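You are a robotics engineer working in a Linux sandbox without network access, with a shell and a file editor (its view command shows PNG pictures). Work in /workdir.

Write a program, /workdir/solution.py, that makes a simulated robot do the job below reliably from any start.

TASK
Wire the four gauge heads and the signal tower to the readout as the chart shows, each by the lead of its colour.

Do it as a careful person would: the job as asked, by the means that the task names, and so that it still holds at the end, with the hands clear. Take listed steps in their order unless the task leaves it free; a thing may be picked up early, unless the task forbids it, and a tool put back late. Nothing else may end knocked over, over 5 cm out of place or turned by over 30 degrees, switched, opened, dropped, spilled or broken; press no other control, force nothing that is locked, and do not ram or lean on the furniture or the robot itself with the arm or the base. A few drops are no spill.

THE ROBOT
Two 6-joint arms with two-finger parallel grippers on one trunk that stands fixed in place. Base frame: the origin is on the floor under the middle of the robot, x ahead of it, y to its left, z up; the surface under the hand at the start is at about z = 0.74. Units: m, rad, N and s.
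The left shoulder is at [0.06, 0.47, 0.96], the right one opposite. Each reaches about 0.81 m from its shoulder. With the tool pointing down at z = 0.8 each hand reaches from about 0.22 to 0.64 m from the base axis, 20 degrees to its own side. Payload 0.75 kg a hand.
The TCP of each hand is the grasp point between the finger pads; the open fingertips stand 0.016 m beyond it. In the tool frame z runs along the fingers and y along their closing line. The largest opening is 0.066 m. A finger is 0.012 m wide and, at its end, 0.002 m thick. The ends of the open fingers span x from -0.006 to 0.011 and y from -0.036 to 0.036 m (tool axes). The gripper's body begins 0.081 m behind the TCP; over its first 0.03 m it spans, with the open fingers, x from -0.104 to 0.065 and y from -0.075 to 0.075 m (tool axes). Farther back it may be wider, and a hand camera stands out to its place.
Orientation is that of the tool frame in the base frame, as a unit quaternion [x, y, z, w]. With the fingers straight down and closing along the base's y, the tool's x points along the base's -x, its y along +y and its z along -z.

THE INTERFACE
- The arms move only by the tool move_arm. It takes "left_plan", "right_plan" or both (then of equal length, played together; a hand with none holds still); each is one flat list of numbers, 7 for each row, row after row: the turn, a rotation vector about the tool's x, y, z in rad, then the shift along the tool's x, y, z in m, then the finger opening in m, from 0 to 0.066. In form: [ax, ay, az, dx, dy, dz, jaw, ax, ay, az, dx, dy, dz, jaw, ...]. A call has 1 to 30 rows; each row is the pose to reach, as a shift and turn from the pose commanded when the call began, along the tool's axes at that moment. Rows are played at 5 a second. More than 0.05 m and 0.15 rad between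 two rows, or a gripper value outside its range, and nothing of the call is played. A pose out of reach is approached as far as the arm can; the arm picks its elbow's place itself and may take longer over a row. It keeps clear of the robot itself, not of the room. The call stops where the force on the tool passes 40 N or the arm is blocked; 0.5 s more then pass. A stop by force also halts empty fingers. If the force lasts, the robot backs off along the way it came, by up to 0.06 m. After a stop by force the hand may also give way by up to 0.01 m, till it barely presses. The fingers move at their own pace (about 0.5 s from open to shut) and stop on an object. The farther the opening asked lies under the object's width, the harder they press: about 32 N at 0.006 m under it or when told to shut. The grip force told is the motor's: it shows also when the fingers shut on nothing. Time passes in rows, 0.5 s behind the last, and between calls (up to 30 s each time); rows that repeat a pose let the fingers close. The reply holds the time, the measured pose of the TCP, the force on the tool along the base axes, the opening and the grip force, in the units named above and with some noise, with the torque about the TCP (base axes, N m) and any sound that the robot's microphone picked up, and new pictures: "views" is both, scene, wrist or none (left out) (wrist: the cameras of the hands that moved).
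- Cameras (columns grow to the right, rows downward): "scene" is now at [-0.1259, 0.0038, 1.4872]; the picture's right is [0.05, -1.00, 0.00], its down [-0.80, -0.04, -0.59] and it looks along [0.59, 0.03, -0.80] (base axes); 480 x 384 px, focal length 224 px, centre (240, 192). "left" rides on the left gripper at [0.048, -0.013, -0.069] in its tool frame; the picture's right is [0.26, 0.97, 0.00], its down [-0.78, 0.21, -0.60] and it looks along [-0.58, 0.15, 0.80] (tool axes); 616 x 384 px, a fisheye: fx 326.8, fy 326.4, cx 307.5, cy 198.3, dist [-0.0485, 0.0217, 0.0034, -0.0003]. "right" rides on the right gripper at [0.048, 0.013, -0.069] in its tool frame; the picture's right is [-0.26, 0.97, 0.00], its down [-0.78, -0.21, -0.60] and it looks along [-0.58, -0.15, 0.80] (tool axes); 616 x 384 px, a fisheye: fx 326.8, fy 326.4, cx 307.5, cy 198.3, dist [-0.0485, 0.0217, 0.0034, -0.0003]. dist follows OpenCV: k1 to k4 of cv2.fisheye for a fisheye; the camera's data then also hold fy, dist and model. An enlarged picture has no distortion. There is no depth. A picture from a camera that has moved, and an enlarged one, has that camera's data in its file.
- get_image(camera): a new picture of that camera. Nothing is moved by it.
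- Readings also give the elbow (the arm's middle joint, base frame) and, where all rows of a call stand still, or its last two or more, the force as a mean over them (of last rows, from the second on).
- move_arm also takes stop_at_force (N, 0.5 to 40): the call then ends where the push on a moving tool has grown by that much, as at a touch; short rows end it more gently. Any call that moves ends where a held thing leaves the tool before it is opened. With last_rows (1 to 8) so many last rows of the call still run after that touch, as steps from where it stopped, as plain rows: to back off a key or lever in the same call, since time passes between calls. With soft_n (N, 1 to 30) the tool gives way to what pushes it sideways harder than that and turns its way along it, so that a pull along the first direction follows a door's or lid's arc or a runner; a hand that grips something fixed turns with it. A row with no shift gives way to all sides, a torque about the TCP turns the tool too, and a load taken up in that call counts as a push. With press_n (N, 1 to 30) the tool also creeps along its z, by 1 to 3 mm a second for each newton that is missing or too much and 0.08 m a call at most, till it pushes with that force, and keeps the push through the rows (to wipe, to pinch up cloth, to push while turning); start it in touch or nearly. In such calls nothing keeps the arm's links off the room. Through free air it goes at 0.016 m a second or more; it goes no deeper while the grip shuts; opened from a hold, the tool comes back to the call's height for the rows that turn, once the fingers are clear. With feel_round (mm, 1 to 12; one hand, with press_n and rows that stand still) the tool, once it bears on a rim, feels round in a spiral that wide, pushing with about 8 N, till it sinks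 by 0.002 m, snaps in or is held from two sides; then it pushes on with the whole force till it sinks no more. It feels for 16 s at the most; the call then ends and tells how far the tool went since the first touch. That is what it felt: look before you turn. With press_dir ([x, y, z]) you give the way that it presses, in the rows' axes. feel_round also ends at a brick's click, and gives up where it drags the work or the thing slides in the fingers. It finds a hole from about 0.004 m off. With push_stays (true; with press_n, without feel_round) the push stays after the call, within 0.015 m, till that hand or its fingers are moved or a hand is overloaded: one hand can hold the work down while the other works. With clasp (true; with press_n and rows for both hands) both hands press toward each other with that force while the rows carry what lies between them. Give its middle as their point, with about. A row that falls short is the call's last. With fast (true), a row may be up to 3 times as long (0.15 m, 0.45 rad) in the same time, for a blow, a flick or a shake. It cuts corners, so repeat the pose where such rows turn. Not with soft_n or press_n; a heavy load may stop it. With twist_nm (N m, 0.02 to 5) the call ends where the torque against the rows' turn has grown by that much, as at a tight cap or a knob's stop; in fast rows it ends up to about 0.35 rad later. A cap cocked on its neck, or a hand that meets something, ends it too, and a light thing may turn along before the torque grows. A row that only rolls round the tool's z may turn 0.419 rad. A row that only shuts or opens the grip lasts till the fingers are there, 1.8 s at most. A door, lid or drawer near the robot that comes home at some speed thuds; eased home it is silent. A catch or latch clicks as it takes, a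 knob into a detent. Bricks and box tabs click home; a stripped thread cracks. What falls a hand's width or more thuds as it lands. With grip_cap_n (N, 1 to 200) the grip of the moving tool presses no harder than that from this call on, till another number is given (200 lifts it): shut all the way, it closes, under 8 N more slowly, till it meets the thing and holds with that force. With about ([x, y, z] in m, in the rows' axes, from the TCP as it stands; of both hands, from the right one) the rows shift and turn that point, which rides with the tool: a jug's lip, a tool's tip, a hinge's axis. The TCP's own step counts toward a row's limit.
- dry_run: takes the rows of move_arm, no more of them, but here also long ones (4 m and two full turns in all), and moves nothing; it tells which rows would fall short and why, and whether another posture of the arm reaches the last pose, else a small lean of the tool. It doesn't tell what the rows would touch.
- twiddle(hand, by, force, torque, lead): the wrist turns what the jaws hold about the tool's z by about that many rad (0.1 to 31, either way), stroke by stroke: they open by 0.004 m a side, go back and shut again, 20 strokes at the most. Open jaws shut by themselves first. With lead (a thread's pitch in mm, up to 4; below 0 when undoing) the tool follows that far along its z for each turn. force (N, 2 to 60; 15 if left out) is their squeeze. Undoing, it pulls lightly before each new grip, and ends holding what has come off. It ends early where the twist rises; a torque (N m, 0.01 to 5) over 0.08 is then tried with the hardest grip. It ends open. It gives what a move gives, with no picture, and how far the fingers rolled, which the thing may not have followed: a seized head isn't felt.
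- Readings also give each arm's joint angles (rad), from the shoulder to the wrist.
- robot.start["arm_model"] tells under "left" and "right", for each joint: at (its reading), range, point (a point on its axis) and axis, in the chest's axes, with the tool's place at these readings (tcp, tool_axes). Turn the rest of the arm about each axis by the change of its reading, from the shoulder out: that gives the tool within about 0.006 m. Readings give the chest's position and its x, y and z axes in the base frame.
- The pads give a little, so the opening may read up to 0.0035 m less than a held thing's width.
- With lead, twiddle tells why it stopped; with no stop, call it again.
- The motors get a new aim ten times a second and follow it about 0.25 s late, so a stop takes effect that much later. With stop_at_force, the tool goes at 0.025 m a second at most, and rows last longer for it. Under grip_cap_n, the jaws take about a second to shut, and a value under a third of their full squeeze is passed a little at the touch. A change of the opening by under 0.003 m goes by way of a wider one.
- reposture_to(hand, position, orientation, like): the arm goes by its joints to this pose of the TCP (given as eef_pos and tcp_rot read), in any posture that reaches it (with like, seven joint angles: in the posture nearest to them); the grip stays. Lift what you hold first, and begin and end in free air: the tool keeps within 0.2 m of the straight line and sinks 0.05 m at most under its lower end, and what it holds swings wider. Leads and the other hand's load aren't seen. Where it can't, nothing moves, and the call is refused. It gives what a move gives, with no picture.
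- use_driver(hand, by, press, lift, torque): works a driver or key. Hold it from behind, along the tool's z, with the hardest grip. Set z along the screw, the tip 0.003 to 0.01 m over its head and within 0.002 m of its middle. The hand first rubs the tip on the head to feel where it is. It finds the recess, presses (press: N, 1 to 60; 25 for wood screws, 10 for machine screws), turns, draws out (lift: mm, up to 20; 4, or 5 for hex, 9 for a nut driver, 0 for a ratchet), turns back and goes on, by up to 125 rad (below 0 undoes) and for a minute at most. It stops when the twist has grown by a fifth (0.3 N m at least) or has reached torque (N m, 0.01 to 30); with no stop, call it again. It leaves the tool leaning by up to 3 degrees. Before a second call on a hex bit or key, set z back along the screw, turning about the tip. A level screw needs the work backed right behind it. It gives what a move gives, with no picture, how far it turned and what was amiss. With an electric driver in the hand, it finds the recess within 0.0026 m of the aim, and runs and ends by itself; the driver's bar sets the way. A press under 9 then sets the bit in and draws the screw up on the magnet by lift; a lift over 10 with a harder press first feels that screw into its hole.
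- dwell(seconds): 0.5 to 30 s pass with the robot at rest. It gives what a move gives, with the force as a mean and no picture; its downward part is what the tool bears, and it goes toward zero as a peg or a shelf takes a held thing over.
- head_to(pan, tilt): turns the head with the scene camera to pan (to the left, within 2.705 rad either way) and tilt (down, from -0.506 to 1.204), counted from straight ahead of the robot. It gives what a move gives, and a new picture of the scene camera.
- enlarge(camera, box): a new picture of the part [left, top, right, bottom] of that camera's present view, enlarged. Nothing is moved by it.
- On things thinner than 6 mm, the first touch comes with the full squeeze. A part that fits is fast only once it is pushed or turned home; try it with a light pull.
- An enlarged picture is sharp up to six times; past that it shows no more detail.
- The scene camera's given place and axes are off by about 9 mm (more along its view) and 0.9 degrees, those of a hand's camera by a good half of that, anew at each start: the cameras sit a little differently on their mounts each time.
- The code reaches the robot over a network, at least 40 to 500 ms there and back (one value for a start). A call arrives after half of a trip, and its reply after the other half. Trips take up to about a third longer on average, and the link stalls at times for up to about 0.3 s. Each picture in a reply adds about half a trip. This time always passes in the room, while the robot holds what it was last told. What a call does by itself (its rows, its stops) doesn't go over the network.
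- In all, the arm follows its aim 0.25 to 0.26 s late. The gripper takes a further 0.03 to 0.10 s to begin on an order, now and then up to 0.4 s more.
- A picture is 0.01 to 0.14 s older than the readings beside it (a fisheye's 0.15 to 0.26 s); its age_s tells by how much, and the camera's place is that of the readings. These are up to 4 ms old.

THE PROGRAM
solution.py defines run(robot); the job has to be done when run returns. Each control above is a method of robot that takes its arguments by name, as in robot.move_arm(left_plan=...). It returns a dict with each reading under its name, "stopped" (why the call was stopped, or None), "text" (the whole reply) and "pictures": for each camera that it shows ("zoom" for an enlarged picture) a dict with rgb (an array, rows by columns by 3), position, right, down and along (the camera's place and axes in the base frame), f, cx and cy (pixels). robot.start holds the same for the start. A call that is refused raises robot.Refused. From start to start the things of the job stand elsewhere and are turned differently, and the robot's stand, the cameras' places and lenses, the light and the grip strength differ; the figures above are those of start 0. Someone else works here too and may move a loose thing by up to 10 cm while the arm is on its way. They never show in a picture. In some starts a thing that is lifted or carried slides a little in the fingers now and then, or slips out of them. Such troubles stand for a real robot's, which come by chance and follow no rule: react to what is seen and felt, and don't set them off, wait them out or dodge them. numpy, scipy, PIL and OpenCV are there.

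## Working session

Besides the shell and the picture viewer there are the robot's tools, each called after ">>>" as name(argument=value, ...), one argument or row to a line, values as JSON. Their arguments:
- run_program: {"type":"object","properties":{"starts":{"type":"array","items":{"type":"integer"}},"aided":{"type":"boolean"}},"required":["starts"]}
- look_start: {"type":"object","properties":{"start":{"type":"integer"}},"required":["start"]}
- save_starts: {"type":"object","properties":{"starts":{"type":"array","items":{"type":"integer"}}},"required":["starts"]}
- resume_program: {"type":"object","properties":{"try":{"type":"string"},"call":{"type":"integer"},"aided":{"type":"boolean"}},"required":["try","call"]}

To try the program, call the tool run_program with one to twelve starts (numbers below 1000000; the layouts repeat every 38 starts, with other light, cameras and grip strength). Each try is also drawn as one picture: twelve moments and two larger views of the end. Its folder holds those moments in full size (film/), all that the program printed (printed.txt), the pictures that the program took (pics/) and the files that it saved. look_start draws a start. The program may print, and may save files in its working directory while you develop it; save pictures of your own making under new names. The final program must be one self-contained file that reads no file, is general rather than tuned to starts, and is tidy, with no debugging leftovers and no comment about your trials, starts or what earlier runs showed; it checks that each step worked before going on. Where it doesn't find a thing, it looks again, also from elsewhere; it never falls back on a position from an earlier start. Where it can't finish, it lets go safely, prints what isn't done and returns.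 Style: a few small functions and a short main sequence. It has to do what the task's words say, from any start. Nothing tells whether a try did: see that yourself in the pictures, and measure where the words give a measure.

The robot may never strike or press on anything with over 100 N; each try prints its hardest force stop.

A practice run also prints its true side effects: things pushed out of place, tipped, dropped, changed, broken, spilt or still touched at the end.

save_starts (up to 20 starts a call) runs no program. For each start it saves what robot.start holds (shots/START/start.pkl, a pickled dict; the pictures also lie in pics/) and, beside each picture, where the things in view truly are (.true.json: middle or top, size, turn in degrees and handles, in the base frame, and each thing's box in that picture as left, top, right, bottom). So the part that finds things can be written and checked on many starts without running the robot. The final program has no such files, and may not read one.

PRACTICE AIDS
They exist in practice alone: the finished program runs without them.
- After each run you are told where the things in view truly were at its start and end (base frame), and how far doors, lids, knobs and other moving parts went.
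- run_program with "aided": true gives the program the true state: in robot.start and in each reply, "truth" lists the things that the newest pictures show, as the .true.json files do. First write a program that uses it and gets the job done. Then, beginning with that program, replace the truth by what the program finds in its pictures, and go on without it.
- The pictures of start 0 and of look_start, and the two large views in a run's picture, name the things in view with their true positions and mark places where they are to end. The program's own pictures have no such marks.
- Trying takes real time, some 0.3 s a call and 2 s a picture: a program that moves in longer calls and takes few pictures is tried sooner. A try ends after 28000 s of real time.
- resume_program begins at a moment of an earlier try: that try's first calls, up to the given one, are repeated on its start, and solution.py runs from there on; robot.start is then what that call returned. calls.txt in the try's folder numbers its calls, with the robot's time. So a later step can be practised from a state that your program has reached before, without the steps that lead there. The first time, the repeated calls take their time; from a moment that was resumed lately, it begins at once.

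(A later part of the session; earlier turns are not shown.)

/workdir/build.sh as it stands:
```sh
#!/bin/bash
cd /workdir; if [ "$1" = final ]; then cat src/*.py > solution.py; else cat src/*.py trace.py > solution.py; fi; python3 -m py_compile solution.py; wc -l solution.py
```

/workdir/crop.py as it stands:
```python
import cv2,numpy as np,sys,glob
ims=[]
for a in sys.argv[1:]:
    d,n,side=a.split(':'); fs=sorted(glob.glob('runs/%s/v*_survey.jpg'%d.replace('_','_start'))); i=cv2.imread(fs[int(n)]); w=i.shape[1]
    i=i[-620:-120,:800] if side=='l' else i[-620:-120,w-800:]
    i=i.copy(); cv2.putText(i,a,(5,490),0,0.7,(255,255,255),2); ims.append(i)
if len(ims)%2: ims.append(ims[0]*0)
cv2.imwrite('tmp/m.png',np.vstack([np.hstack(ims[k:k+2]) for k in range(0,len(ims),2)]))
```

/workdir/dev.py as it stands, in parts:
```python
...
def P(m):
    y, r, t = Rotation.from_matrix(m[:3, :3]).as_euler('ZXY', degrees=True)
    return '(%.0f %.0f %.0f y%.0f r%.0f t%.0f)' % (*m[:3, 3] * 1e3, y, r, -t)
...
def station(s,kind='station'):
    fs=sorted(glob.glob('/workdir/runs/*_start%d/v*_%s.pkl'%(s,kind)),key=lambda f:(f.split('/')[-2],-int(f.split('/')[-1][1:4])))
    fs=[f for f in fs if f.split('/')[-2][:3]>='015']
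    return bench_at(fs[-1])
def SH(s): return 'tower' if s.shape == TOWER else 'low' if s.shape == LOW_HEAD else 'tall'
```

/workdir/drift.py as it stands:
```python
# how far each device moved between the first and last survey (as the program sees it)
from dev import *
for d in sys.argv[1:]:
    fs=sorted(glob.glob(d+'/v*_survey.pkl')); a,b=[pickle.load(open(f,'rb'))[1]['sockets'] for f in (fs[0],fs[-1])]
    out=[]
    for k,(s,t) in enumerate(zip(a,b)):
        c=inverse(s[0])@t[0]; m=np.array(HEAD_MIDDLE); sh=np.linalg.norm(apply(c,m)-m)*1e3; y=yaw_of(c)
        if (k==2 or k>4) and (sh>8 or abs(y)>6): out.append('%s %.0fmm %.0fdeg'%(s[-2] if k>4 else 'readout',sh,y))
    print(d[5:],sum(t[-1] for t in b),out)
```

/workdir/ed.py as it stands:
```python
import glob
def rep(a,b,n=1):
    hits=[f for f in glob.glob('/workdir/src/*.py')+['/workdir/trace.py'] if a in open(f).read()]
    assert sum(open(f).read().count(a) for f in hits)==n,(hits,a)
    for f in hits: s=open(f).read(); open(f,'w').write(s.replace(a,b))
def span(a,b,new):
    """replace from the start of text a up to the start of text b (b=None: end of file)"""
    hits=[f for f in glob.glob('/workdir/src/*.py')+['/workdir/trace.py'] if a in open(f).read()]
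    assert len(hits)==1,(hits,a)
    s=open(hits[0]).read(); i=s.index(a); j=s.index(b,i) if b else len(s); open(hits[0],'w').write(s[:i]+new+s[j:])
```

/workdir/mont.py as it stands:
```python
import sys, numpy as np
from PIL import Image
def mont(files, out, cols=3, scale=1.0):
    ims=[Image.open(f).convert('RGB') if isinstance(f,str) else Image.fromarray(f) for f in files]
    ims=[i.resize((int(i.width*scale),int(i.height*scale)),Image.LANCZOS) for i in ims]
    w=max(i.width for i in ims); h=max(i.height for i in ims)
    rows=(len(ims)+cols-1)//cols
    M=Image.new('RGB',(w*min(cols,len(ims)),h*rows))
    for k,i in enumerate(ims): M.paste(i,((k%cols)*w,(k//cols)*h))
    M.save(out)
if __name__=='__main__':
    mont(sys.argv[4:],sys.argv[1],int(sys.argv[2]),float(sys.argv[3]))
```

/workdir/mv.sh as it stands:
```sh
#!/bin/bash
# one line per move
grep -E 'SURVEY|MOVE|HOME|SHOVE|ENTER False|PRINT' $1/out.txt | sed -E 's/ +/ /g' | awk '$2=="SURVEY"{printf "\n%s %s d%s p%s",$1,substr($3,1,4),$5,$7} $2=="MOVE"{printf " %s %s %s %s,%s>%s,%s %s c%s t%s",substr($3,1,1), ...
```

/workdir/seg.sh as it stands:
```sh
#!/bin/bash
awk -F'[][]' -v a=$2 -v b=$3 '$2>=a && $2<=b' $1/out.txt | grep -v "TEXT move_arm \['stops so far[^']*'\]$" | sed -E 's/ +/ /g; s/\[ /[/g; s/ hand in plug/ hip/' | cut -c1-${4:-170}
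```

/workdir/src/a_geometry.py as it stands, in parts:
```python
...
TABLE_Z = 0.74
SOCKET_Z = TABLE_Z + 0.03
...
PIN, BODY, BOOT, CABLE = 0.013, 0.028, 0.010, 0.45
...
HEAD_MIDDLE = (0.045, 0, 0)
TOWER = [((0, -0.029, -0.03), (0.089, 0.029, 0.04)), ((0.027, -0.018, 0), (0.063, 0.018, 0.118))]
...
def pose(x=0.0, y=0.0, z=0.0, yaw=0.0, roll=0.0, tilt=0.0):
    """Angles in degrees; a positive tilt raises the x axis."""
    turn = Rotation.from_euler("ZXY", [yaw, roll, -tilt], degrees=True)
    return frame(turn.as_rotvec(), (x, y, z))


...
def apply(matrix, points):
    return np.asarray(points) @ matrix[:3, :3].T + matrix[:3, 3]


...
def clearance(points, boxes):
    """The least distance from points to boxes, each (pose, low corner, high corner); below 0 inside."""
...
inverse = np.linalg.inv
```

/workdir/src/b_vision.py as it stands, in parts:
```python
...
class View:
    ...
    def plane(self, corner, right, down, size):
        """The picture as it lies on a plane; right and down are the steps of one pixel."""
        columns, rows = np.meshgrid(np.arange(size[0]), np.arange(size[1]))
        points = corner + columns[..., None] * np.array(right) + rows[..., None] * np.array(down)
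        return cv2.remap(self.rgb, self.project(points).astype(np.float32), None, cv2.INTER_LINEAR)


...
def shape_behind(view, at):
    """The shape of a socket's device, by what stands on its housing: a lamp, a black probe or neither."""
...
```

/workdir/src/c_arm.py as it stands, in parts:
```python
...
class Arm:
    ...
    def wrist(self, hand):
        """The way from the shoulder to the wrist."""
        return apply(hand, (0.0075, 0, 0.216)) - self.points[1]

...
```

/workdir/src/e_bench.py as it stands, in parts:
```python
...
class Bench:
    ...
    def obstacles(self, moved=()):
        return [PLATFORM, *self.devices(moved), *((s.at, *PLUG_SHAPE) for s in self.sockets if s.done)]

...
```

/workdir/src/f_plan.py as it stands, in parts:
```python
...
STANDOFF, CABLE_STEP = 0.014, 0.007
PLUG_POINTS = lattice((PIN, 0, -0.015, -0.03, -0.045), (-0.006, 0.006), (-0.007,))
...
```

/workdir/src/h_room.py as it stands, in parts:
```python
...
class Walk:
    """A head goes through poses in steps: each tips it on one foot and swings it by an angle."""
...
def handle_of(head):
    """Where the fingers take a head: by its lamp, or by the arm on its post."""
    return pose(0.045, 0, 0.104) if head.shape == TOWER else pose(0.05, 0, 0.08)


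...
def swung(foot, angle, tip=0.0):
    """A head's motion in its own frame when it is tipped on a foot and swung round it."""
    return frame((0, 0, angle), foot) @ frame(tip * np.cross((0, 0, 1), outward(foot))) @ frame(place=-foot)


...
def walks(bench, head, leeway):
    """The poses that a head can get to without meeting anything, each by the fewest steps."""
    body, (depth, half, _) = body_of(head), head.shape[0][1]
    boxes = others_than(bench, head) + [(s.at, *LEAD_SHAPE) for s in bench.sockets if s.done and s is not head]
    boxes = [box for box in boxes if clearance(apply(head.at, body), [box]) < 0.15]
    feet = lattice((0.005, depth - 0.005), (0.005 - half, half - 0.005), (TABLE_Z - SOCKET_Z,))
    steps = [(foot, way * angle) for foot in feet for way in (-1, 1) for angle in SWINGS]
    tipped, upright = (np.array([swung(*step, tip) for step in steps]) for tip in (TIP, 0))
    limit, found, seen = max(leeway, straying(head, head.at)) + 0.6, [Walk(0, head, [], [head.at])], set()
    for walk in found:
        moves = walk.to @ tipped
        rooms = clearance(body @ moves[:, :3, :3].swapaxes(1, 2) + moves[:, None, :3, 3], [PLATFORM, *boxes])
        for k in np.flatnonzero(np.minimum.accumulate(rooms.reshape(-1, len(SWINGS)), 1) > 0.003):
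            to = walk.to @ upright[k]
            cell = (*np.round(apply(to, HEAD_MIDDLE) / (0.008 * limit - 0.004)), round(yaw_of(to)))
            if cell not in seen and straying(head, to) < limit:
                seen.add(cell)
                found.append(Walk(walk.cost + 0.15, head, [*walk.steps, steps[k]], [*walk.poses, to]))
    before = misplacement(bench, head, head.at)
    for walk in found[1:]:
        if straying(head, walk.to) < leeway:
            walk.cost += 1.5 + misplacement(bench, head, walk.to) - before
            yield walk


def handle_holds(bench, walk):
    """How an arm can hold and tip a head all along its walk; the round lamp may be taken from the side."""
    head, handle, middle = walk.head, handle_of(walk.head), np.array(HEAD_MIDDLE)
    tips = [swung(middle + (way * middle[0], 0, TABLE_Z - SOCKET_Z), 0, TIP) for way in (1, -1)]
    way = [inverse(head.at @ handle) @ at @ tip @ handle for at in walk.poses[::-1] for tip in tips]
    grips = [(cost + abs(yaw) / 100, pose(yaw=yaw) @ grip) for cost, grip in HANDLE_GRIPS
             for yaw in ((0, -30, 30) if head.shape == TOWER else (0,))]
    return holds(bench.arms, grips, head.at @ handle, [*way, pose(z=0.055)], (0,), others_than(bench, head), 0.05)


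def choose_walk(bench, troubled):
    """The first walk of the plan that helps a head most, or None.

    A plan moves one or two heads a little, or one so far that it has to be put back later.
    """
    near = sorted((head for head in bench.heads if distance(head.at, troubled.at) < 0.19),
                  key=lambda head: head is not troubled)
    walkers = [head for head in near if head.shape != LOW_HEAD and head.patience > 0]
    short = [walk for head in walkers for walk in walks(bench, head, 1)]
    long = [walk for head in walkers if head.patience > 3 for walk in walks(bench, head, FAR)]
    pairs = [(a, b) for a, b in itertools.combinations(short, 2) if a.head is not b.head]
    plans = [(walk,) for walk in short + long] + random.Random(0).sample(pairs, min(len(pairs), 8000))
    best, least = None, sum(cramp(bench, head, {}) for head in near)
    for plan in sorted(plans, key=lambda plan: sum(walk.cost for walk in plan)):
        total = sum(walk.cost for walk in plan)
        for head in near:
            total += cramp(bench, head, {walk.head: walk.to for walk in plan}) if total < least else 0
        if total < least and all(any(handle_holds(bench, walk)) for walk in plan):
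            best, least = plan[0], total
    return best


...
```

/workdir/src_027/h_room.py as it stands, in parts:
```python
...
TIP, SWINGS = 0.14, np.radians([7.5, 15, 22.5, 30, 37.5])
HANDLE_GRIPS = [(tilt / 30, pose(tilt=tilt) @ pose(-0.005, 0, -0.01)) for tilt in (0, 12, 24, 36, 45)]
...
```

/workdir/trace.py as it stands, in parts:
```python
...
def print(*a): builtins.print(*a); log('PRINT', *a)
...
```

```bash
cd /workdir && cat > tmp/e.py <<'E'
from ed import *
rep('best, least = plan[0], total','best, least = plan[-1], total')
E
PYTHONPATH=. python3 tmp/e.py; (python3 t23.py 19 26 > tmp/b.txt 2>&1 &) ; cat > tmp/q.py <<'E'
from dev import *
b,v=station(8)
for h in b.heads: h.shape=TOWER if h.colour=='black' else shape_behind(v,h.at); print(h.colour,SH(h),P(h.at))
H={h.colour:h for h in b.heads}
print(P(b.readout), P(inverse(H['blue'].at)@H['yellow'].at), clearance(apply(H['blue'].at@pose(-PIN-STANDOFF),PLUG_POINTS),b.obstacles()))
E
PYTHONPATH=. python3 tmp/q.py; ls -d runs/*_start8; for r in runs/0{18,23}_start8; do ./mv.sh $r | grep blue | cut -c1-150; done; python3 crop.py 027_8:0:l 023_8:-1:l
```

```text
runs/011_start8
runs/018_start8
runs/023_start8
runs/027_start8
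[64] v003 d0 p10 shove blue !the left arm fell short (stopped in row 3 (left hand): the f
[616] v132 d8 p2 r blue connect 317,3>541,-34 r0.0 c0.9 t0.00 miss miss miss miss miss True/2
[683] v160 d9 p1 l blue connect 284,15>664,229 r-16.0 c2.2 t0.03 True/2Traceback (most recent call last):
  File "/workdir/tmp/q.py", line 1, in <module>
    from dev import *
  File "/workdir/dev.py", line 2, in <module>
    exec(''.join(open(f).read() for f in sorted(glob.glob('/workdir/src/*.py'))))
    ~~~~^^^^^^^^^^^^^^^^^^^^^^^^^^^^^^^^^^^^^^^^^^^^^^^^^^^^^^^^^^^^^^^^^^^^^^^^^
  File "<string>", line 15, in <module>
ModuleNotFoundError: No module named 'cv2'
```

View /workdir/tmp/m.png

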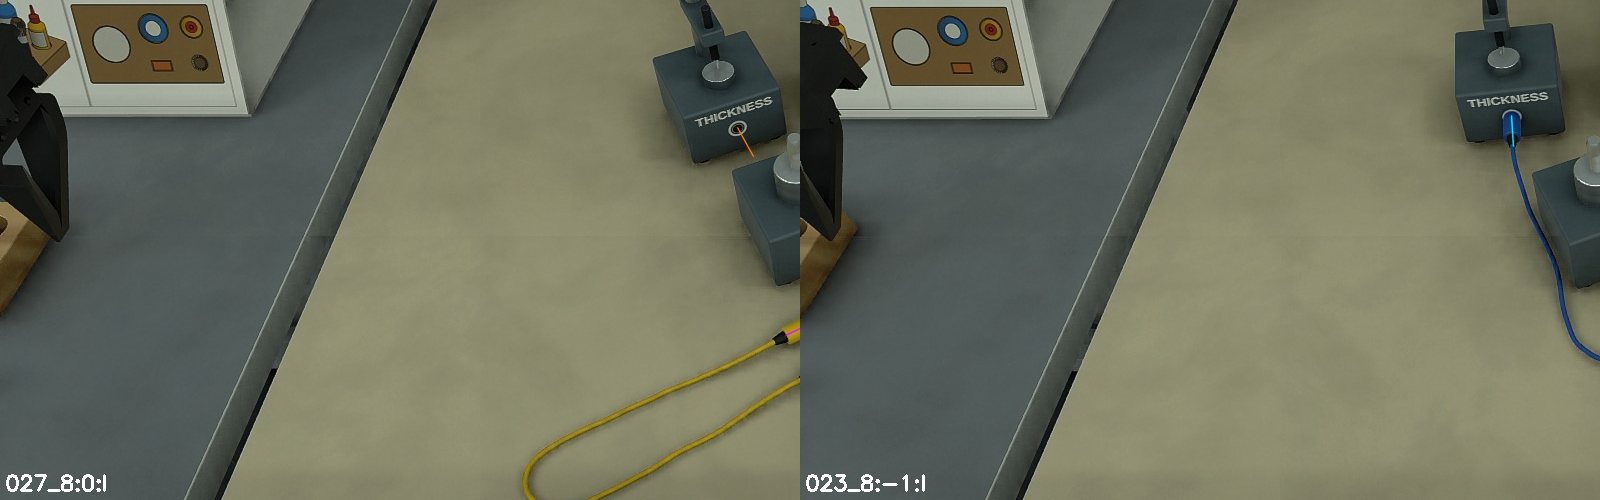

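```bash
cd /workdir && cat tmp/b.txt; cat >> tmp/q.py <<'E'
h=H['blue']; a=b.arms[0]
for yaw in (0,-15,-30):
  print(yaw,[round(np.linalg.norm(a.wrist(h.at@handle_of(h)@pose(yaw=yaw)@g)),3) for c,g in HANDLE_GRIPS])
for k,hh in enumerate((H['yellow'],H['green'])):
    at=hh.at; st=0.0002
    im=u8(v.plane(apply(at,(0.045,0.05,0.11)),-st*at[:3,1],(0,0,-st),(500,500))).copy()
    for z in range(20,110,10): cv2.line(im,(0,int((110-z)*5)),(20,int((110-z)*5)),(255,0,255)); cv2.putText(im,str(z),(22,int((110-z)*5)),0,0.4,(255,0,255))
    for y in range(0,500,50): cv2.line(im,(y,0),(y,20),(255,0,255))
    cv2.imwrite('tmp/m%d.png'%k,im[...,::-1])
cv2.imwrite('tmp/m.png',np.hstack([cv2.imread('tmp/m%d.png'%k) for k in (0,1)]))
E
cp tmp/q.py q.py; python3 q.py
```

```text
19 blue 25.0+0.0 black 0.0+30.0
    blue (483 336 770 y15 r0 t-0) -> (516 307 770 y15 r0 t-0) (-5 0 -10 y-0 r0 t-0) 2 steps stray 1.01 6s blue 4.8+0.1 black 0.0+30.0
blue tall (649 204 770 y28 r0 t-0)
yellow low (508 115 770 y26 r0 t-0)
green low (496 -280 770 y-0 r0 t-0)
black tower (591 -393 770 y-11 r0 t-0)
red tall (466 -396 770 y2 r0 t-0)
(543 -82 770 y-0 r0 t-0) (-166 -14 -0 y-2 r0 t-0) 0.004549894271006799
0 [np.float64(0.687), np.float64(0.659), np.float64(0.633), np.float64(0.609), np.float64(0.594)]
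-15 [np.float64(0.687), np.float64(0.652), np.float64(0.617), np.float64(0.586), np.float64(0.566)]
-30 [np.float64(0.688), np.float64(0.647), np.float64(0.607), np.float64(0.57), np.float64(0.545)]
```

View /workdir/tmp/m.png

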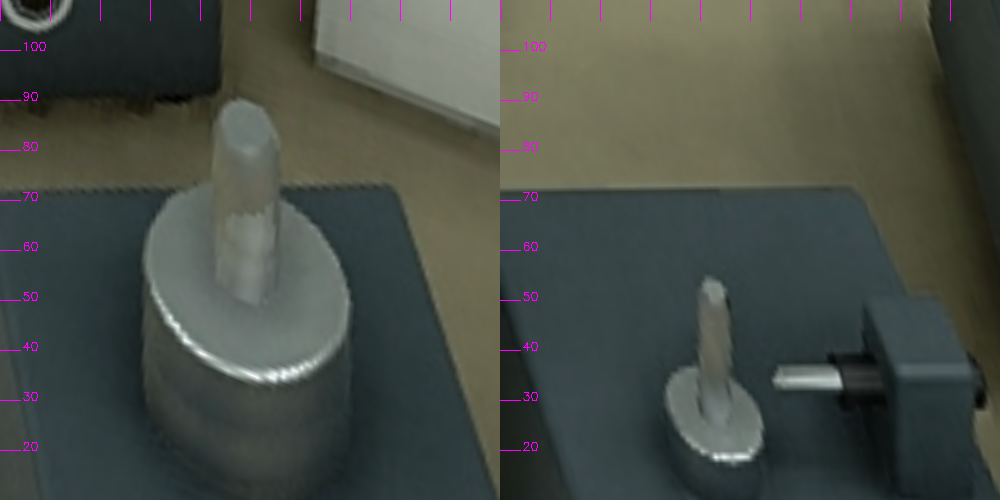

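```bash
cd /workdir && cat tmp/b.txt; cat > tmp/e.py <<'E'
from ed import *
rep('''                found.append(Walk(walk.cost + 0.15, head, [*walk.steps, steps[k]], [*walk.poses, to]))''',
'''                poses = [*walk.poses, walk.to @ swung(steps[k][0], 0, TIP), moves[k], to]
                found.append(Walk(walk.cost + 0.15, head, [*walk.steps, steps[k]], poses))''')
rep('''    head, handle, middle = walk.head, handle_of(walk.head), np.array(HEAD_MIDDLE)
    tips = [swung(middle + (way * middle[0], 0, TABLE_Z - SOCKET_Z), 0, TIP) for way in (1, -1)]
    way = [inverse(head.at @ handle) @ at @ tip @ handle for at in walk.poses[::-1] for tip in tips]
''','''    head, handle = walk.head, handle_of(walk.head)
    way = [inverse(head.at @ handle) @ at @ handle for at in walk.poses[::-1]]
''')
E
PYTHONPATH=. python3 tmp/e.py; (python3 t23.py 8 3 10 11 16 18 20 22 24  > tmp/a.txt 2>&1 &  python3 t23.py 19 21 26 > tmp/b.txt 2>&1; wait); cat tmp/a.txt tmp/b.txt
```

```text
19 blue 25.0+0.0 black 0.0+30.0
    blue (483 336 770 y15 r0 t-0) -> (516 307 770 y15 r0 t-0) (-5 0 -10 y-0 r0 t-0) 2 steps stray 1.01 6s blue 4.8+0.1 black 0.0+30.0
8 blue 0.0+30.0 black 0.0+30.0 red 0.7+0.1
    blue (649 204 770 y28 r0 t-0) -> (630 242 770 y13 r0 t-0) (4 0 -11 y-0 r0 t45) 2 steps stray 0.71 17s blue 0.6+0.1 black 0.0+30.0 red 0.7+0.1
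    red (466 -396 770 y2 r0 t-0) -> (470 -375 770 y-6 r0 t-0) (-5 0 -10 y-0 r0 t-0) 2 steps stray 0.37 25s blue 0.6+0.1 black 0.0+30.0
    black (591 -393 770 y-11 r0 t-0) -> (606 -449 770 y12 r0 t-0) (-1 0 -11 y-0 r0 t24) 2 steps stray 0.96 21s blue 0.6+0.1 black 2.3+0.5
3 black 0.0+30.0
    red (513 -253 770 y0 r0 t-0) -> (485 -233 770 y-15 r0 t-0) (-5 0 -10 y-0 r0 t-0) 2 steps stray 0.70 24s black 0.0+0.9 red 0.5+0.0
10 black 0.0+30.0
    black (635 -331 770 y-14 r0 t-0) -> (642 -373 770 y1 r0 t-0) (2 0 -11 y-0 r0 t36) 2 steps stray 0.75 25s black 0.8+0.6
11 black 0.0+30.0
    black (691 -245 770 y2 r0 t-0) -> (686 -276 770 y2 r0 t-0) (3 2 -11 y30 r0 t45) 2 steps stray 0.72 22s black 0.6+0.5
16 black 0.0+4.4
    black (527 -376 770 y-4 r0 t-0) -> (522 -398 770 y11 r0 t-0) (-5 0 -10 y-0 r0 t-0) 1 steps stray 0.62 22s black 0.4+0.1
18 yellow 0.0+0.5 black 0.0+30.0
    black (651 -330 770 y-4 r0 t-0) -> (655 -372 770 y11 r0 t-0) (2 1 -11 y30 r0 t36) 2 steps stray 0.70 16s yellow 0.0+0.5 black 0.6+0.5
20 black 0.0+30.0
    black (630 -418 770 y1 r0 t-0) -> (649 -460 770 y16 r0 t-0) (-1 0 -11 y-0 r0 t24) 2 steps stray 0.83 16s black 1.4+0.6
22 blue 25.0+0.0 black 0.0+30.0
    blue (426 321 770 y37 r0 t-0) -> (449 341 770 y22 r0 t-0) (-5 0 -10 y-0 r0 t-0) 2 steps stray 0.70 11s blue 0.9+0.0 black 0.0+30.0
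    black (582 -361 770 y6 r0 t-0) -> (581 -416 770 y28 r0 t-0) (-3 0 -11 y-0 r0 t12) 2 steps stray 0.94 16s blue 0.9+0.0 black 2.1+0.2
24 blue 25.0+0.0
    blue (516 370 770 y11 r0 t-0) -> (554 384 770 y-4 r0 t-0) (-5 0 -10 y-0 r0 t-0) 2 steps stray 0.91 7s blue 2.1+0.0
19 blue 25.0+0.0 black 0.0+30.0
    blue (483 336 770 y15 r0 t-0) -> (516 307 770 y15 r0 t-0) (-5 0 -10 y-0 r0 t-0) 2 steps stray 1.01 9s blue 4.8+0.1 black 0.0+30.0
    red (497 -313 770 y3 r0 t-0) -> (488 -295 770 y3 r0 t-0) (-5 0 -10 y-0 r0 t-0) 3 steps stray 0.48 36s blue 4.8+0.1 black 0.0+30.0 r    black (    black (623 -301 770 y-17 r0 t-0) -> (619 -358 770 y5 r0 t-0) (-0 -0 -11 y30 r0 t24) 3 steps stray 0.94 35s blue 4.8+0.1 bla    none 30s
    black     none 10s
    black done
    none    red (503 -303 770 y-2 r0 t-0) -> (470 -281 770 y-9 r0 t-0) (-5 0 -10 y-0 r0 t-0) 3 steps stray 0.86 63s black 0.0+30.0 red 1.5+0.0
    black (632 -285 770 y-33 r0 t-0) -> (640 -340 770 y-11 r0 t-0) (2 0 -11 y-0 r0 t36) 2 steps stray 0.96 50s black 2.3+2.8 red 1.5+0.0
    none 34s
 3 steps stray 0.62 16s 
26 black 0.0+30.0
    red (503 -303 770 y-2 r0 t-0) -> (493 -310 770 y-17 r0 t-0) (-5 0 -10 y-0 r0 t-0) 2 steps stray 0.63 52s black 0.0+30.0
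    black (632 -285 770 y-33 r0 t-0) -> (671 -260 770 y-48 r0 t-0) (2 1 -11 y30 r0 t36) 2 steps stray 0.83 40s black 1.4+3.7
    none 20s
```

```bash
cd /workdir && cat > tmp/e.py <<'E'
from ed import *
rep('''        if total < least and all(any(handle_holds(bench, walk)) for walk in plan):
''','''        for walk in plan:
            total += next((hold.cost for hold in handle_holds(bench, walk)), np.inf) if total < least else 0
        if total < least:
''')
E
PYTHONPATH=. python3 tmp/e.py; (python3 t23.py 8 11 21 > tmp/a.txt 2>&1 &  python3 t23.py 19 26 > tmp/b.txt 2>&1; wait); cat tmp/a.txt tmp/b.txt; ./build.sh; python3 mock.py runs/015_start4 70 2>&1 | tail -4
```

```text
8 blue 0.0+30.0 black 0.0+30.0 red 0.7+0.1
    blue (649 204 770 y28 r0 t-0) -> (630 242 770 y13 r0 t-0) (4 0 -11 y-0 r0 t45) 2 steps stray 0.71 18s blue 0.6+0.1 black 0.0+30.0 red 0.7+0.1
    red (466 -396 770 y2 r0 t-0) -> (472 -373 770 y2 r0 t-0) (-5 0 -10 y-0 r0 t-0) 3 steps stray 0.55 18s blue 0.6+0.1 black 0.0+30.0 red 0.8+0.0
    black (591 -393 770 y-11 r0 t-0) -> (588 -445 770 y12 r0 t-0) (-3 0 -11 y-0 r0 t12) 2 steps stray 0.94 15s blue 0.6+0.1 black 2.1+0.2 red 0.8+0.0
11 black 0.0+30.0
    black (691 -245 770 y2 r0 t-0) -> (686 -276 770 y2 r0 t-0) (3 2 -11 y30 r0 t45) 2 steps stray 0.72 29s black 0.6+0.5
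21 green 0.0+0.6 black 0.0+30.0 red 25.0+0.0
    red (479 -348 770 y-3 r0 t-0) -> (543 -402 770 y-48 r0 t-0) (-5 0 -10 y-0 r0 t-0) 5 steps stray 2.31 11s red 11.8+0.0
    none 10s
    black done
    red (543 -402 770 y-48 r0 t-0) -> (476 -368 770 y-11 r0 t-0) (-5 0 -10 y-0 r0 t-0) 3 steps stray 0.62 9s 
19 blue 25.0+0.0 black 0.0+30.0
    blue (483 336 770 y15 r0 t-0) -> (516 307 770 y15 r0 t-0) (-5 0 -10 y-0 r0 t-0) 2 steps stray 1.01 6s blue 4.8+0.1 black 0.0+30.0
    red (497 -313 770 y3 r0 t-0) -> (488 -295 770 y3 r0 t-0) (-5 0 -10 y-0 r0 t-0) 3 steps stray 0.48 23s blue 4.8+0.1 black 0.0+30.0 red 1.7+0.0
    black (623 -301 770 y-17 r0 t-0) -> (619 -358 770 y5 r0 t-0) (-0 -0 -11 y30 r0 t24) 3 steps stray 0.94 22s blue 4.8+0.1 black 2.1+0.6 red 1.7+0.0
    none 6s
    black done
    none 6s
26 black 0.0+30.0
    red (503 -303 770 y-2 r0 t-0) -> (476 -311 770 y-17 r0 t-0) (-5 0 -10 y-0 r0 t-0) 3 steps stray 0.81 31s black 0.0+30.0 red 1.3+0.0
    black (632 -285 770 y-33 r0 t-0) -> (668 -280 770 y-48 r0 t-0) (2 1 -11 y30 r0 t36) 2 steps stray 0.67 28s black 0.5+3.5 red 1.3+0.0
    none 9s
1778 solution.py
Not done: the red lead is plugged in at 1 of its 2 ends.
Not done: the yellow lead is plugged in at 0 of its 2 ends.
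Not done: the blue lead is plugged in at 0 of its 2 ends.
123 761
```

>>> run_program(
  starts=[26,21,8,19,11,18],
)

```text
start 26: the program ran to its end; ended at 1136 s after 870 calls; force stops 0; side effects: none; picture: runs/028_start26/film.png
truly, at the start (base frame, m): blue lead middle [0.376, 0.072, 0.749]; blue plug middle [0.277, 0.163, 0.747], turned -145.0 degrees; blue plug middle [0.312, 0.189, 0.747], turned 40.0 degrees; yellow lead middle [0.417, 0.335, 0.743]; yellow plug middle [0.401, 0.199, 0.747], turned 7.0 degrees; yellow plug middle [0.444, 0.201, 0.747], turned 179.0 degrees; green lead middle [0.306, -0.344, 0.743]; green plug middle [0.27, -0.213, 0.747], turned -179.0 degrees; green plug middle [0.314, -0.208, 0.747], turned 12.0 degrees; red lead middle [0.373, -0.057, 0.743]; red plug middle [0.394, 0.078, 0.747], turned 157.0 degrees; red plug middle [0.435, 0.064, 0.747], turned 147.0 degrees; black lead middle [0.42, -0.337, 0.743]; black plug middle [0.39, -0.204, 0.747], turned 178.0 degrees; black plug middle [0.434, -0.202, 0.747], turned 9.0 degrees; runout head middle [0.53, -0.197, 0.787], turned -96.0 degrees
truly, at the end (base frame, m): blue lead middle [0.454, 0.209, 0.769]; blue plug middle [0.517, 0.065, 0.77], turned -107.0 degrees; blue plug middle [0.48, 0.368, 0.77], turned -78.0 degrees; yellow lead middle [0.423, 0.222, 0.751]; yellow plug middle [0.486, 0.224, 0.77], turned -68.0 degrees; yellow plug middle [0.527, 0.11, 0.77], turned 81.0 degrees; green lead middle [0.41, -0.113, 0.794]; red lead middle [0.429, -0.124, 0.765]; red plug middle [0.462, -0.285, 0.77], turned 73.0 degrees; red plug middle [0.509, 0.02, 0.77], turned 78.0 degrees; black lead middle [0.495, -0.173, 0.786];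 black plug middle [0.663, -0.254, 0.77], turned -139.0 degrees; thickness head middle [0.537, 0.383, 0.815], turned -75.0 degrees
Looking again: the black plug did not click.
Looking again: the black plug did not click.
Looking again: something holds the black plug back.
Looking again: the black plug did not click.
Looking again: the black plug is not where it was.
Looking again: the black plug is not where it was.
Looking again: the black plug is not where it was.
Looking again: the black plug is not where it was.
Looking again: the black plug did not find its socket.

start 21: the program ran to its end; ended at 635 s after 484 calls; force stops 0; side effects: none; picture: runs/028_start21/film.png
truly, at the start (base frame, m): blue lead middle [0.334, -0.123, 0.743]; blue plug middle [0.288, -0.002, 0.747], turned -158.0 degrees; blue plug middle [0.328, 0.016, 0.747], turned 27.0 degrees; yellow lead middle [0.372, 0.287, 0.743]; yellow plug middle [0.381, 0.151, 0.747], turned 18.0 degrees; yellow plug middle [0.424, 0.161, 0.747], turned -170.0 degrees; green lead middle [0.3, -0.403, 0.743]; green plug middle [0.285, -0.267, 0.747], turned 172.0 degrees; green plug middle [0.329, -0.27, 0.747], turned 3.0 degrees; red lead middle [0.455, -0.081, 0.743]; red plug middle [0.38, 0.033, 0.747], turned -166.0 degrees; red plug middle [0.42, 0.051, 0.747], turned -164.0 degrees; black lead middle [0.489, -0.312, 0.743]; black plug middle [0.42, -0.195, 0.747], turned -161.0 degrees; black plug middle [0.46, -0.179, 0.747], turned -167.0 degrees; bore head middle [0.53, 0.175, 0.797], turned -104.0 degrees
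truly, at the end (base frame, m): blue lead middle [0.407, 0.162, 0.758]; blue plug middle [0.511, 0.005, 0.77], turned 104.0 degrees; blue plug middle [0.441, 0.306, 0.77], turned 136.0 degrees; yellow lead middle [0.365, 0.12, 0.751]; yellow plug middle [0.512, 0.051, 0.77], turned -92.0 degrees; yellow plug middle [0.474, 0.189, 0.77], turned 77.0 degrees; green lead middle [0.411, -0.2, 0.758]; green plug middle [0.511, -0.088, 0.77], turned -89.0 degrees; green plug middle [0.538, -0.233, 0.77], turned 92.0 degrees; red lead middle [0.423, -0.196, 0.766]; red plug middle [0.511, -0.042, 0.77], turned 98.0 degrees; red plug middle [0.469, -0.37, 0.77], turned 85.0 degrees; black lead middle [0.452, -0.251, 0.754]; flatness head middle [0.526, -0.381, 0.81], turned -101.0 degrees; thickness head middle [0.499, 0.299, 0.815], turned -97.0 degrees; finger cot jar middle [0.315, 0.835, 0.769], turned -90.0 degrees
Looking again: the blue plug did not click.

start 8: the program ran to its end; ended at 848 s after 591 calls; force stops 0; side effects: none; picture: runs/028_start8/film.png
truly, at the start (base frame, m): blue lead middle [0.272, -0.139, 0.743]; blue plug middle [0.272, -0.003, 0.747], turned 166.0 degrees; blue plug middle [0.315, -0.01, 0.747], turned 2.0 degrees; yellow lead middle [0.35, 0.224, 0.743]; yellow plug middle [0.404, 0.099, 0.747], turned 38.0 degrees; yellow plug middle [0.441, 0.122, 0.747], turned -150.0 degrees; green lead middle [0.328, -0.4, 0.743]; green plug middle [0.309, -0.266, 0.747], turned 179.0 degrees; green plug middle [0.351, -0.266, 0.747], turned 6.0 degrees; red lead middle [0.423, -0.123, 0.743]; red plug middle [0.43, 0.013, 0.747], turned 162.0 degrees; red plug middle [0.473, 0.004, 0.747], turned 161.0 degrees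; black lead middle [0.401, -0.449, 0.743]; black plug middle [0.388, -0.313, 0.747], turned 138.0 degrees; black plug middle [0.433, -0.317, 0.747], turned 2.0 degrees; bore head middle [0.545, 0.126, 0.797], turned -64.0 degrees
truly, at the end (base frame, m): blue lead middle [0.355, -0.119, 0.749]; blue plug middle [0.271, -0.003, 0.748], turned -7.0 degrees; blue plug middle [0.523, -0.045, 0.77], turned -97.0 degrees; yellow lead middle [0.398, 0.074, 0.754]; yellow plug middle [0.493, 0.101, 0.77], turned -61.0 degrees; yellow plug middle [0.525, 0.002, 0.77], turned -81.0 degrees; green lead middle [0.387, -0.242, 0.761]; green plug middle [0.523, -0.137, 0.77], turned -93.0 degrees; red lead middle [0.416, -0.23, 0.769]; red plug middle [0.523, -0.091, 0.77], turned 152.0 degrees; red plug middle [0.448, -0.381, 0.771], turned 95.0 degrees; black lead middle [0.428, -0.326, 0.755]; black plug middle [0.563, -0.448, 0.77], turned 96.0 degrees; signal tower middle [0.622, -0.444, 0.814], turned -86.0 degrees; flatness head middle [0.506, -0.38, 0.81], turned -89.0 degrees; finger cot jar middle [0.315, 0.785, 0.769], turned -90.0 degrees
Looking again: the left arm fell short (stopped in row 3 (left hand): the arm was blocked; the commanded pose is now the measured one).
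Looking again: the left arm fell short (stopped in row 3 (left hand): the arm was blocked; the commanded pose is now the measured one).
Looking again: the left arm fell short (stopped in row 3 (left hand): the arm was blocked; the commanded pose is now the measured one).
Looking again: the left arm fell short (stopped in row 3 (left hand): the arm was blocked; the commanded pose is now the measured one).
Looking again: the left arm fell short (stopped in row 3 (left hand): the arm was blocked; the commanded pose is now the measured one).
Looking again: the left arm fell short (stopped in row 3 (left hand): the arm was blocked; the commanded pose is now the measured one).
Looking again: the left arm fell short (stopped in row 3 (left hand): the arm was blocked; the commanded pose is now the measured one).
Not done: the blue lead is plugged in at 1 of its 2 ends.

start 19: the program ran to its end; ended at 761 s after 558 calls; force stops 0; side effects: none; picture: runs/028_start19/film.png
truly, at the start (base frame, m): blue lead middle [0.302, -0.028, 0.743]; blue plug middle [0.294, 0.108, 0.747], turned 169.0 degrees; blue plug middle [0.338, 0.103, 0.747], turned 5.0 degrees; yellow lead middle [0.478, 0.371, 0.743]; yellow plug middle [0.397, 0.261, 0.747], turned -21.0 degrees; yellow plug middle [0.436, 0.241, 0.747], turned 150.0 degrees; green lead middle [0.331, -0.341, 0.743]; green plug middle [0.305, -0.208, 0.747], turned 177.0 degrees; green plug middle [0.349, -0.206, 0.747], turned 7.0 degrees; red lead middle [0.409, -0.031, 0.743]; red plug middle [0.387, 0.103, 0.747], turned 175.0 degrees; red plug middle [0.431, 0.103, 0.747], turned 173.0 degrees; black lead middle [0.455, -0.3, 0.743]; black plug middle [0.443, -0.172, 0.747], turned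 -174.0 degrees; black plug middle [0.486, -0.165, 0.747], turned 11.0 degrees; flatness head middle [0.546, -0.309, 0.81], turned -88.0 degrees
truly, at the end (base frame, m): blue lead middle [0.399, 0.178, 0.761]; blue plug middle [0.483, 0.055, 0.77], turned -100.0 degrees; blue plug middle [0.502, 0.306, 0.77], turned -78.0 degrees; yellow lead middle [0.354, 0.202, 0.759]; yellow plug middle [0.483, 0.101, 0.77], turned -89.0 degrees; yellow plug middle [0.466, 0.224, 0.77], turned 78.0 degrees; green lead middle [0.396, -0.166, 0.758]; green plug middle [0.481, -0.038, 0.77], turned -92.0 degrees; green plug middle [0.52, -0.196, 0.77], turned -130.0 degrees; red lead middle [0.41, -0.15, 0.768]; red plug middle [0.482, 0.008, 0.77], turned -95.0 degrees; red plug middle [0.482, -0.304, 0.77], turned 101.0 degrees; black lead middle [0.451, -0.248, 0.758]; black plug middle [0.48, -0.084, 0.77], turned 88.0 degrees; flatness head middle [0.54, -0.294, 0.81], turned -80.0 degrees; thickness head middle [0.558, 0.322, 0.815], turned -74.0 degrees
Looking again: the black plug is held too near its pin.

start 11: the program ran to its end; ended at 666 s after 522 calls; force stops 0; side effects: none; picture: runs/028_start11/film.png
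truly, at the start (base frame, m): blue lead middle [0.411, 0.091, 0.743]; blue plug middle [0.345, 0.21, 0.747], turned -165.0 degrees; blue plug middle [0.386, 0.225, 0.747], turned 31.0 degrees; yellow lead middle [0.51, 0.511, 0.743]; yellow plug middle [0.455, 0.386, 0.747], turned -9.0 degrees; yellow plug middle [0.497, 0.375, 0.747], turned 163.0 degrees; green lead middle [0.44, -0.261, 0.744]; green plug middle [0.369, -0.157, 0.747], turned 23.0 degrees; green plug middle [0.399, -0.123, 0.747], turned 20.0 degrees; red lead middle [0.51, 0.138, 0.743]; red plug middle [0.473, 0.269, 0.747], turned -179.0 degrees; red plug middle [0.516, 0.274, 0.747], turned 180.0 degrees; black lead middle [0.475, -0.249, 0.745]; black plug middle [0.456, -0.115, 0.747], turned 173.0 degrees; black plug middle [0.504, -0.114, 0.747], turned 178.0 degrees; gauge readout middle [0.623, 0.113, 0.8], turned -95.0 degrees
truly, at the end (base frame, m): blue lead middle [0.499, 0.333, 0.759]; blue plug middle [0.555, 0.165, 0.77], turned -105.0 degrees; blue plug middle [0.594, 0.476, 0.77], turned 79.0 degrees; yellow lead middle [0.449, 0.272, 0.752]; yellow plug middle [0.558, 0.21, 0.77], turned 81.0 degrees; yellow plug middle [0.601, 0.303, 0.77], turned 94.0 degrees; green lead middle [0.463, -0.054, 0.756]; green plug middle [0.546, 0.073, 0.77], turned 87.0 degrees; green plug middle [0.561, -0.07, 0.77], turned 79.0 degrees; red lead middle [0.492, -0.059, 0.767]; red plug middle [0.551, 0.119, 0.77], turned 86.0 degrees; red plug middle [0.53, -0.199, 0.77], turned -76.0 degrees; black lead middle [0.527, -0.133, 0.77]; black plug middle [0.544, 0.027, 0.77], turned 86.0 degrees
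Looking again: the black plug did not click.

start 18: the program ran to its end; ended at 566 s after 494 calls; force stops 0; side effects: none; picture: runs/028_start18/film.png
truly, at the start (base frame, m): blue lead middle [0.335, 0.05, 0.744]; blue plug middle [0.311, 0.184, 0.747], turned 5.0 degrees; blue plug middle [0.357, 0.184, 0.747], turned -180.0 degrees; yellow lead middle [0.504, 0.42, 0.743]; yellow plug middle [0.451, 0.294, 0.747], turned -9.0 degrees; yellow plug middle [0.493, 0.284, 0.747], turned 163.0 degrees; green lead middle [0.26, -0.373, 0.743]; green plug middle [0.288, -0.24, 0.747], turned -21.0 degrees; green plug middle [0.329, -0.256, 0.747], turned -21.0 degrees; red lead middle [0.325, -0.019, 0.745]; red plug middle [0.387, 0.104, 0.747], turned 146.0 degrees; red plug middle [0.424, 0.071, 0.748], turned 154.0 degrees; black lead middle [0.437, -0.288, 0.743]; black plug middle [0.414, -0.154, 0.747], turned 175.0 degrees; black plug middle [0.458, -0.154, 0.747], turned 6.0 degrees; gauge readout middle [0.569, 0.018, 0.8], turned -91.0 degrees
truly, at the end (base frame, m): blue lead middle [0.488, 0.164, 0.761]; blue plug middle [0.496, 0.065, 0.771], turned 110.0 degrees; blue plug middle [0.593, 0.344, 0.77], turned -89.0 degrees; yellow lead middle [0.402, 0.191, 0.752]; yellow plug middle [0.498, 0.111, 0.77], turned -87.0 degrees; yellow plug middle [0.555, 0.209, 0.77], turned 100.0 degrees; green lead middle [0.368, -0.108, 0.754]; green plug middle [0.496, -0.027, 0.77], turned -90.0 degrees; green plug middle [0.499, -0.181, 0.77], turned -97.0 degrees; red lead middle [0.417, -0.126, 0.761]; red plug middle [0.515, -0.298, 0.77], turned 90.0 degrees; red plug middle [0.496, 0.019, 0.77], turned 89.0 degrees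; black lead middle [0.477, -0.243, 0.768]; black plug middle [0.494, -0.073, 0.77], turned 89.0 degrees; flatness head middle [0.573, -0.302, 0.81], turned -93.0 degrees
Looking again: the left arm fell short (stopped in row 17 (left hand): the held thing left the tool; the commanded pose is now the measured one).
Looking again: the blue plug is held too near its pin.
```

```bash
cd /workdir; for s in 26 8 19 11; do ./mv.sh runs/028_start$s | cut -c1-170; done; python3 drift.py runs/028_*; ./seg.sh runs/028_start8 60 90 190
```

```text
[63] v002 d0 p10 shove red
[93] v003 d0 p10 shove black
[125] v004 d0 p10 r black connect 385,-192>498,-71 r0.0 c0.7 t0.00 True/1
[157] v012 d1 p9 r black connect 453,-189>665,-258 r8.0 c4.3 t0.00 False/4 !the black plug did not click.
[196] v020 d1 p9 r black connect 467,-186>664,-258 r8.0 c9.6 t0.02 False/4 !the black plug did not click.
[235] v028 d1 p9 l yellow connect 439,191>533,109 r0.0 c1.3 t0.01 True/2
[267] v036 d2 p8 l yellow connect 395,187>492,229 r0.0 c0.8 t0.03 True/2
[299] v044 d3 p7 r black tug 451,-227>379,-281 r0.0 c13.2 t0.01
[319] v045 d3 p7 r green connect 296,-197>480,-190 r0.0 c1.3 t0.00 True/3
[352] v053 d4 p6 r green connect 264,-199>507,-25 r0.0 c2.4 t0.07 True/2
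[384] v061 d5 p5 l blue connect 299,200>487,372 r0.0 c1.2 t0.00 True/2
[416] v069 d6 p4 l blue connect 253,163>524,64 r0.0 c3.1 t0.02 True/2
[450] v077 d7 p3 l red connect 434,77>516,19 r0.0 c0.7 t0.02 True/1
[481] v085 d8 p2 r red connect 392,91>470,-287 r0.0 c4.6 t0.01 True/6
[517] v093 d9 p1 shove black
[541] v094 d9 p1 r black connect 433,-267>665,-260 r8.0 c13.6 t0.44 !something holds the black plug back.
[571] v104 d9 p1 r black hand_over 438,-269>340,-270 r0.0 c12.3 t0.19
[595] v108 d9 p1 r black connect 381,-262>666,-260 r8.0 c9.3 t0.00 miss miss False/4 !the black plug did not click.
[651] v124 d9 p1 r black connect 384,-253>664,-261 r8.0 c13.1 t0.12 !the black plug is not where it was.
[667] v127 d9 p1 r black connect 384,-253>664,-261 r8.0 c16.3 t0.13 !the black plug is not where it was.
[681] v129 d9 p1 r black hand_over 384,-253>310,-270 r0.0 c16.6 t0.15 !the black plug is not where it was.
[695] v131 d9 p1 r black connect 384,-252>664,-261 r8.0 c19.4 t0.14 !the black plug is not where it was.
[709] v133 d9 p1 r black hand_over 383,-253>310,-270 r0.0 c20.7 t0.15
[733] v137 d9 p1 r black connect 305,-268>664,-261 r8.0 c17.0 t0.03 miss miss miss miss miss miss !the black plug did not find its socket.
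[810] v165 d9 p1 r black tug 341,-221>347,-131 r-16.0 c18.6 t0.08
[830] v166 d9 p1 r black connect 309,-235>665,-261 r8.0 c18.2 t0.00 True/3
[870] v174 d10 p0

[64] v003 d0 p10 shove blue !the left arm fell short (stopped in row 3 (left hand): the a
[88] v004 d0 p10 shove blue !the left arm fell short (stopped in row 3 (left hand): the a
[111] v005 d0 p10 shove blue !the left arm fell short (stopped in row 3 (left hand): the a
[135] v006 d0 p10 shove red
[170] v007 d0 p10 shove black
[199] v008 d0 p10 r black connect 396,-292>541,-173 r0.0 c0.9 t0.01 True/1
[233] v018 d1 p9 r black connect 462,-299>588,-434 r24.0 c1.5 t0.00 True/1
[264] v026 d2 p8 r green connect 359,-248>495,-279 r0.0 c0.6 t0.00 True/1
[295] v034 d3 p7 r green connect 320,-249>541,-127 r0.0 c1.0 t0.00 True/1
[326] v042 d4 p6 r red connect 436,33>541,-81 r0.0 c0.7 t0.01 True/1
[357] v050 d5 p5 r red connect 479,24>470,-372 r0.0 c2.2 t0.01 True/2
[389] v058 d6 p4 l yellow connect 449,119>542,10 r-8.0 c0.7 t0.01 True/2
[421] v066 d7 p3 l yellow connect 413,92>506,115 r0.0 c0.6 t0.00 True/2
[454] v074 d8 p2 shove blue !the left arm fell short (stopped in row 3 (left hand): the a
[478] v075 d8 p2 shove blue !the left arm fell short (stopped in row 3 (left hand): the a
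[501] v076 d8 p2 shove blue !the left arm fell short (stopped in row 3 (left hand): the a
[524] v077 d8 p2 shove blue !the left arm fell short (stopped in row 3 (left hand): the a
[548] v078 d8 p2 r blue connect 321,8>542,-35 r0.0 c1.3 t0.03 miss True/3
[591] v090 d9 p1 !the blue lead is plugged in at 1 of its 2 ends.

[66] v003 d0 p10 shove blue
[98] v004 d0 p10 shove red
[127] v005 d0 p10 shove black
[161] v006 d0 p10 r black connect 438,-164>490,-87 r0.0 c0.5 t0.00 True/2
[193] v014 d1 p9 r black connect 481,-158>607,-360 r24.0 c3.9 t0.00 miss miss !the black plug is held too near its pin.
[237] v030 d1 p9 r black connect 480,-155>608,-360 r24.0 c5.4 t0.00 True/1
[268] v038 d2 p8 shove black
[302] v039 d2 p8 r green connect 345,-197>529,-200 r8.0 c0.8 t0.00 True/5
[337] v047 d3 p7 r green connect 300,-197>491,-41 r0.0 c1.0 t0.00 True/2
[369] v055 d4 p6 l red connect 385,111>493,4 r0.0 c0.8 t0.02 True/2
[401] v063 d5 p5 r red connect 430,111>490,-304 r0.0 c2.2 t0.00 True/2
[433] v071 d6 p4 l yellow connect 392,246>495,96 r0.0 c0.9 t0.01 True/1
[464] v079 d7 p3 l yellow connect 465,221>478,217 r0.0 c0.5 t0.03 True/1
[495] v087 d8 p2 l blue connect 295,117>494,50 r0.0 c1.4 t0.05 True/2
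[527] v095 d9 p1 l blue connect 338,113>515,305 r-8.0 c2.9 t0.15 True/1
[558] v103 d10 p0

[64] v003 d0 p10 shove red
[96] v004 d0 p10 r black connect 461,-103>559,26 r24.0 c1.3 t0.00 True/1
[127] v012 d1 p9 r black connect 510,-102>690,-245 r24.0 c4.1 t0.00 False/4 !the black plug did not click.
[163] v020 d1 p8 r black hand_over 508,-112>460,-240 r0.0 c11.1 t0.40
[187] v024 d1 p9 r black connect 471,-225>690,-245 r32.0 c3.3 t0.04 True/1
[218] v032 d2 p8 r green connect 511,-115>576,-72 r16.0 c0.9 t0.00 True/2
[250] v040 d3 p7 r green hand_over 368,-145>340,60 r0.0 c3.7 t0.00
[274] v044 d3 p7 l green connect 337,56>562,71 r0.0 c1.0 t0.00 True/2
[306] v052 d4 p6 l red connect 473,281>566,117 r0.0 c1.3 t0.05 True/1
[337] v060 d5 p5 l red hand_over 516,286>310,-60 r-8.0 c6.0 t0.05
[361] v064 d5 p5 r red connect 298,-62>545,-195 r0.0 c3.3 t0.18 True/4
[395] v072 d6 p4 l yellow connect 453,373>573,209 r0.0 c1.0 t0.02 True/1
[426] v080 d7 p3 l yellow connect 532,367>615,303 r-16.0 c1.1 t0.05 True/1
[457] v088 d8 p2 l blue connect 343,221>569,163 r0.0 c1.0 t0.01 True/3
[490] v096 d9 p1 l blue connect 385,235>606,471 r0.0 c2.0 t0.06 True/2
[522] v104 d10 p0
028_start11 10 ['red 35mm 15deg']
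028_start18 10 ['black 16mm 16deg']
028_start19 10 ['blue 44mm -1deg', 'red 15mm 7deg', 'black 19mm 9deg']
028_start21 10 ['red 34mm -8deg']
028_start26 10 ['black 29mm -19deg', 'red 31mm -16deg']
028_start8 9 ['red 23mm -0deg', 'black 34mm 16deg']
[64] SURVEY v003_survey.jpg done 0 plugs 10 t 110
[64] SHOVE blue (647.4 204.8 770.0 y28.0 r0.0 t-0.0) -> (628.2 242.3 770.0 y13.0 r0.0 t-0.0) 2 steps (3.5 0.0 -10.6 y-0.0 r0.0 t45.0) trouble blue 0.0+30.0>0.2 yellow 0.0+0.4>0.4 green 0.0+0
[65] go l 13 (694.6 229.9 894.4 y28.0 r0.0 t45.0) err [-2.9 -6.2 2. ] F [-4.3, 2.9, 1.1] 0.066 
[66] go l 1 (694.6 229.9 879.4 y28.0 r0.0 t45.0) err [-2.1 -6.2 -4.4] F [-0.3, -0.7, 1.4] 0.066 
[67] go l 1 (694.6 229.9 864.4 y28.0 r0.0 t45.0) err [-1.8 -2.5 -2. ] F [3.2, -2.6, 0.3] 0.066 
[68] go l 1 (694.6 229.9 851.4 y28.0 r0.0 t45.0) err [-0.4 0.4 -2.5] F [0.2, 0.1, 1.7] 0.066 
[69] go l 1 (694.6 229.9 839.4 y28.0 r0.0 t45.0) err [0.7 -2.4 1. ] F [-7.2, 4.8, 1.1] 0.066 
[71] go l 3 (700.3 241.5 846.6 y28.2 r-5.8 t39.5) err [-4.6 -14.3 -6.9] F [1.9, -13.6, 3.8] 0.0201 push 7
[72] go l 2 (700.3 241.5 846.6 y28.2 r-5.8 t39.5) err [-4.8 -12.8 -6.3] F [4.1, -15.7, 2.0] 0.0201 push 9
[73] go l 2 (700.3 241.5 846.6 y28.2 r-5.8 t39.5) err [-2.7 -8.1 -4.2] F [1.8, -15.2, 4.1] 0.0201 push 10
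[74] TEXT move_arm ['stopped in row 3 (left hand): the arm was blocked; the commanded pose is now the measured one']
[74] SWING [84. 39.] -30 (647.4 204.8 770.0 y28.0 r0.0 t-0.0) off (30.8 -36.8 0.0 y30.0 r0.0 t-0.0)
[74] PRINT Looking again: the left arm fell short (stopped in row 3 (left hand): the arm was blocked; the commanded pose is now the measured one).
[75] go l 1 (695.0 228.4 841.7 y26.4 r-4.5 t39.9) err [-0. 0. -0.1] F [-2.6, -0.1, -4.6] 0.0201 
[77] go l 2 (678.2 227.4 870.8 y27.6 r-4.7 t41.1) err [3.2 7.6 -7.8] F [7.0, -4.7, -1.4] 0.036 
[78] go l 14 (280.0 500.0 1030.0 y-0.0 r-0.0 t0.0) err [-3.8 3.5 -2.5] F [3.2, -0.1, 0.6] 0.036 
[88] SURVEY v004_survey.jpg done 0 plugs 10 t 189
[88] SHOVE blue (646.8 204.6 770.0 y25.4 r0.0 t-0.0) -> (629.4 242.9 770.0 y10.4 r0.0 t-0.0) 2 steps (3.5 0.0 -10.6 y-0.0 r0.0 t45.0) trouble blue 0.1+5.1>0.1 yellow 0.0+0.4>0.4 green 0.0+0.
[89] go l 13 (695.2 227.6 894.4 y25.4 r0.0 t45.0) err [-2.6 -1.9 -15. ] F [-6.9, 4.6, 0.0] 0.066 
[90] go l 1 (695.2 227.6 879.4 y25.4 r0.0 t45.0) err [-1.1 -4. -2.4] F [1.1, 0.1, 1.5] 0.066 
```

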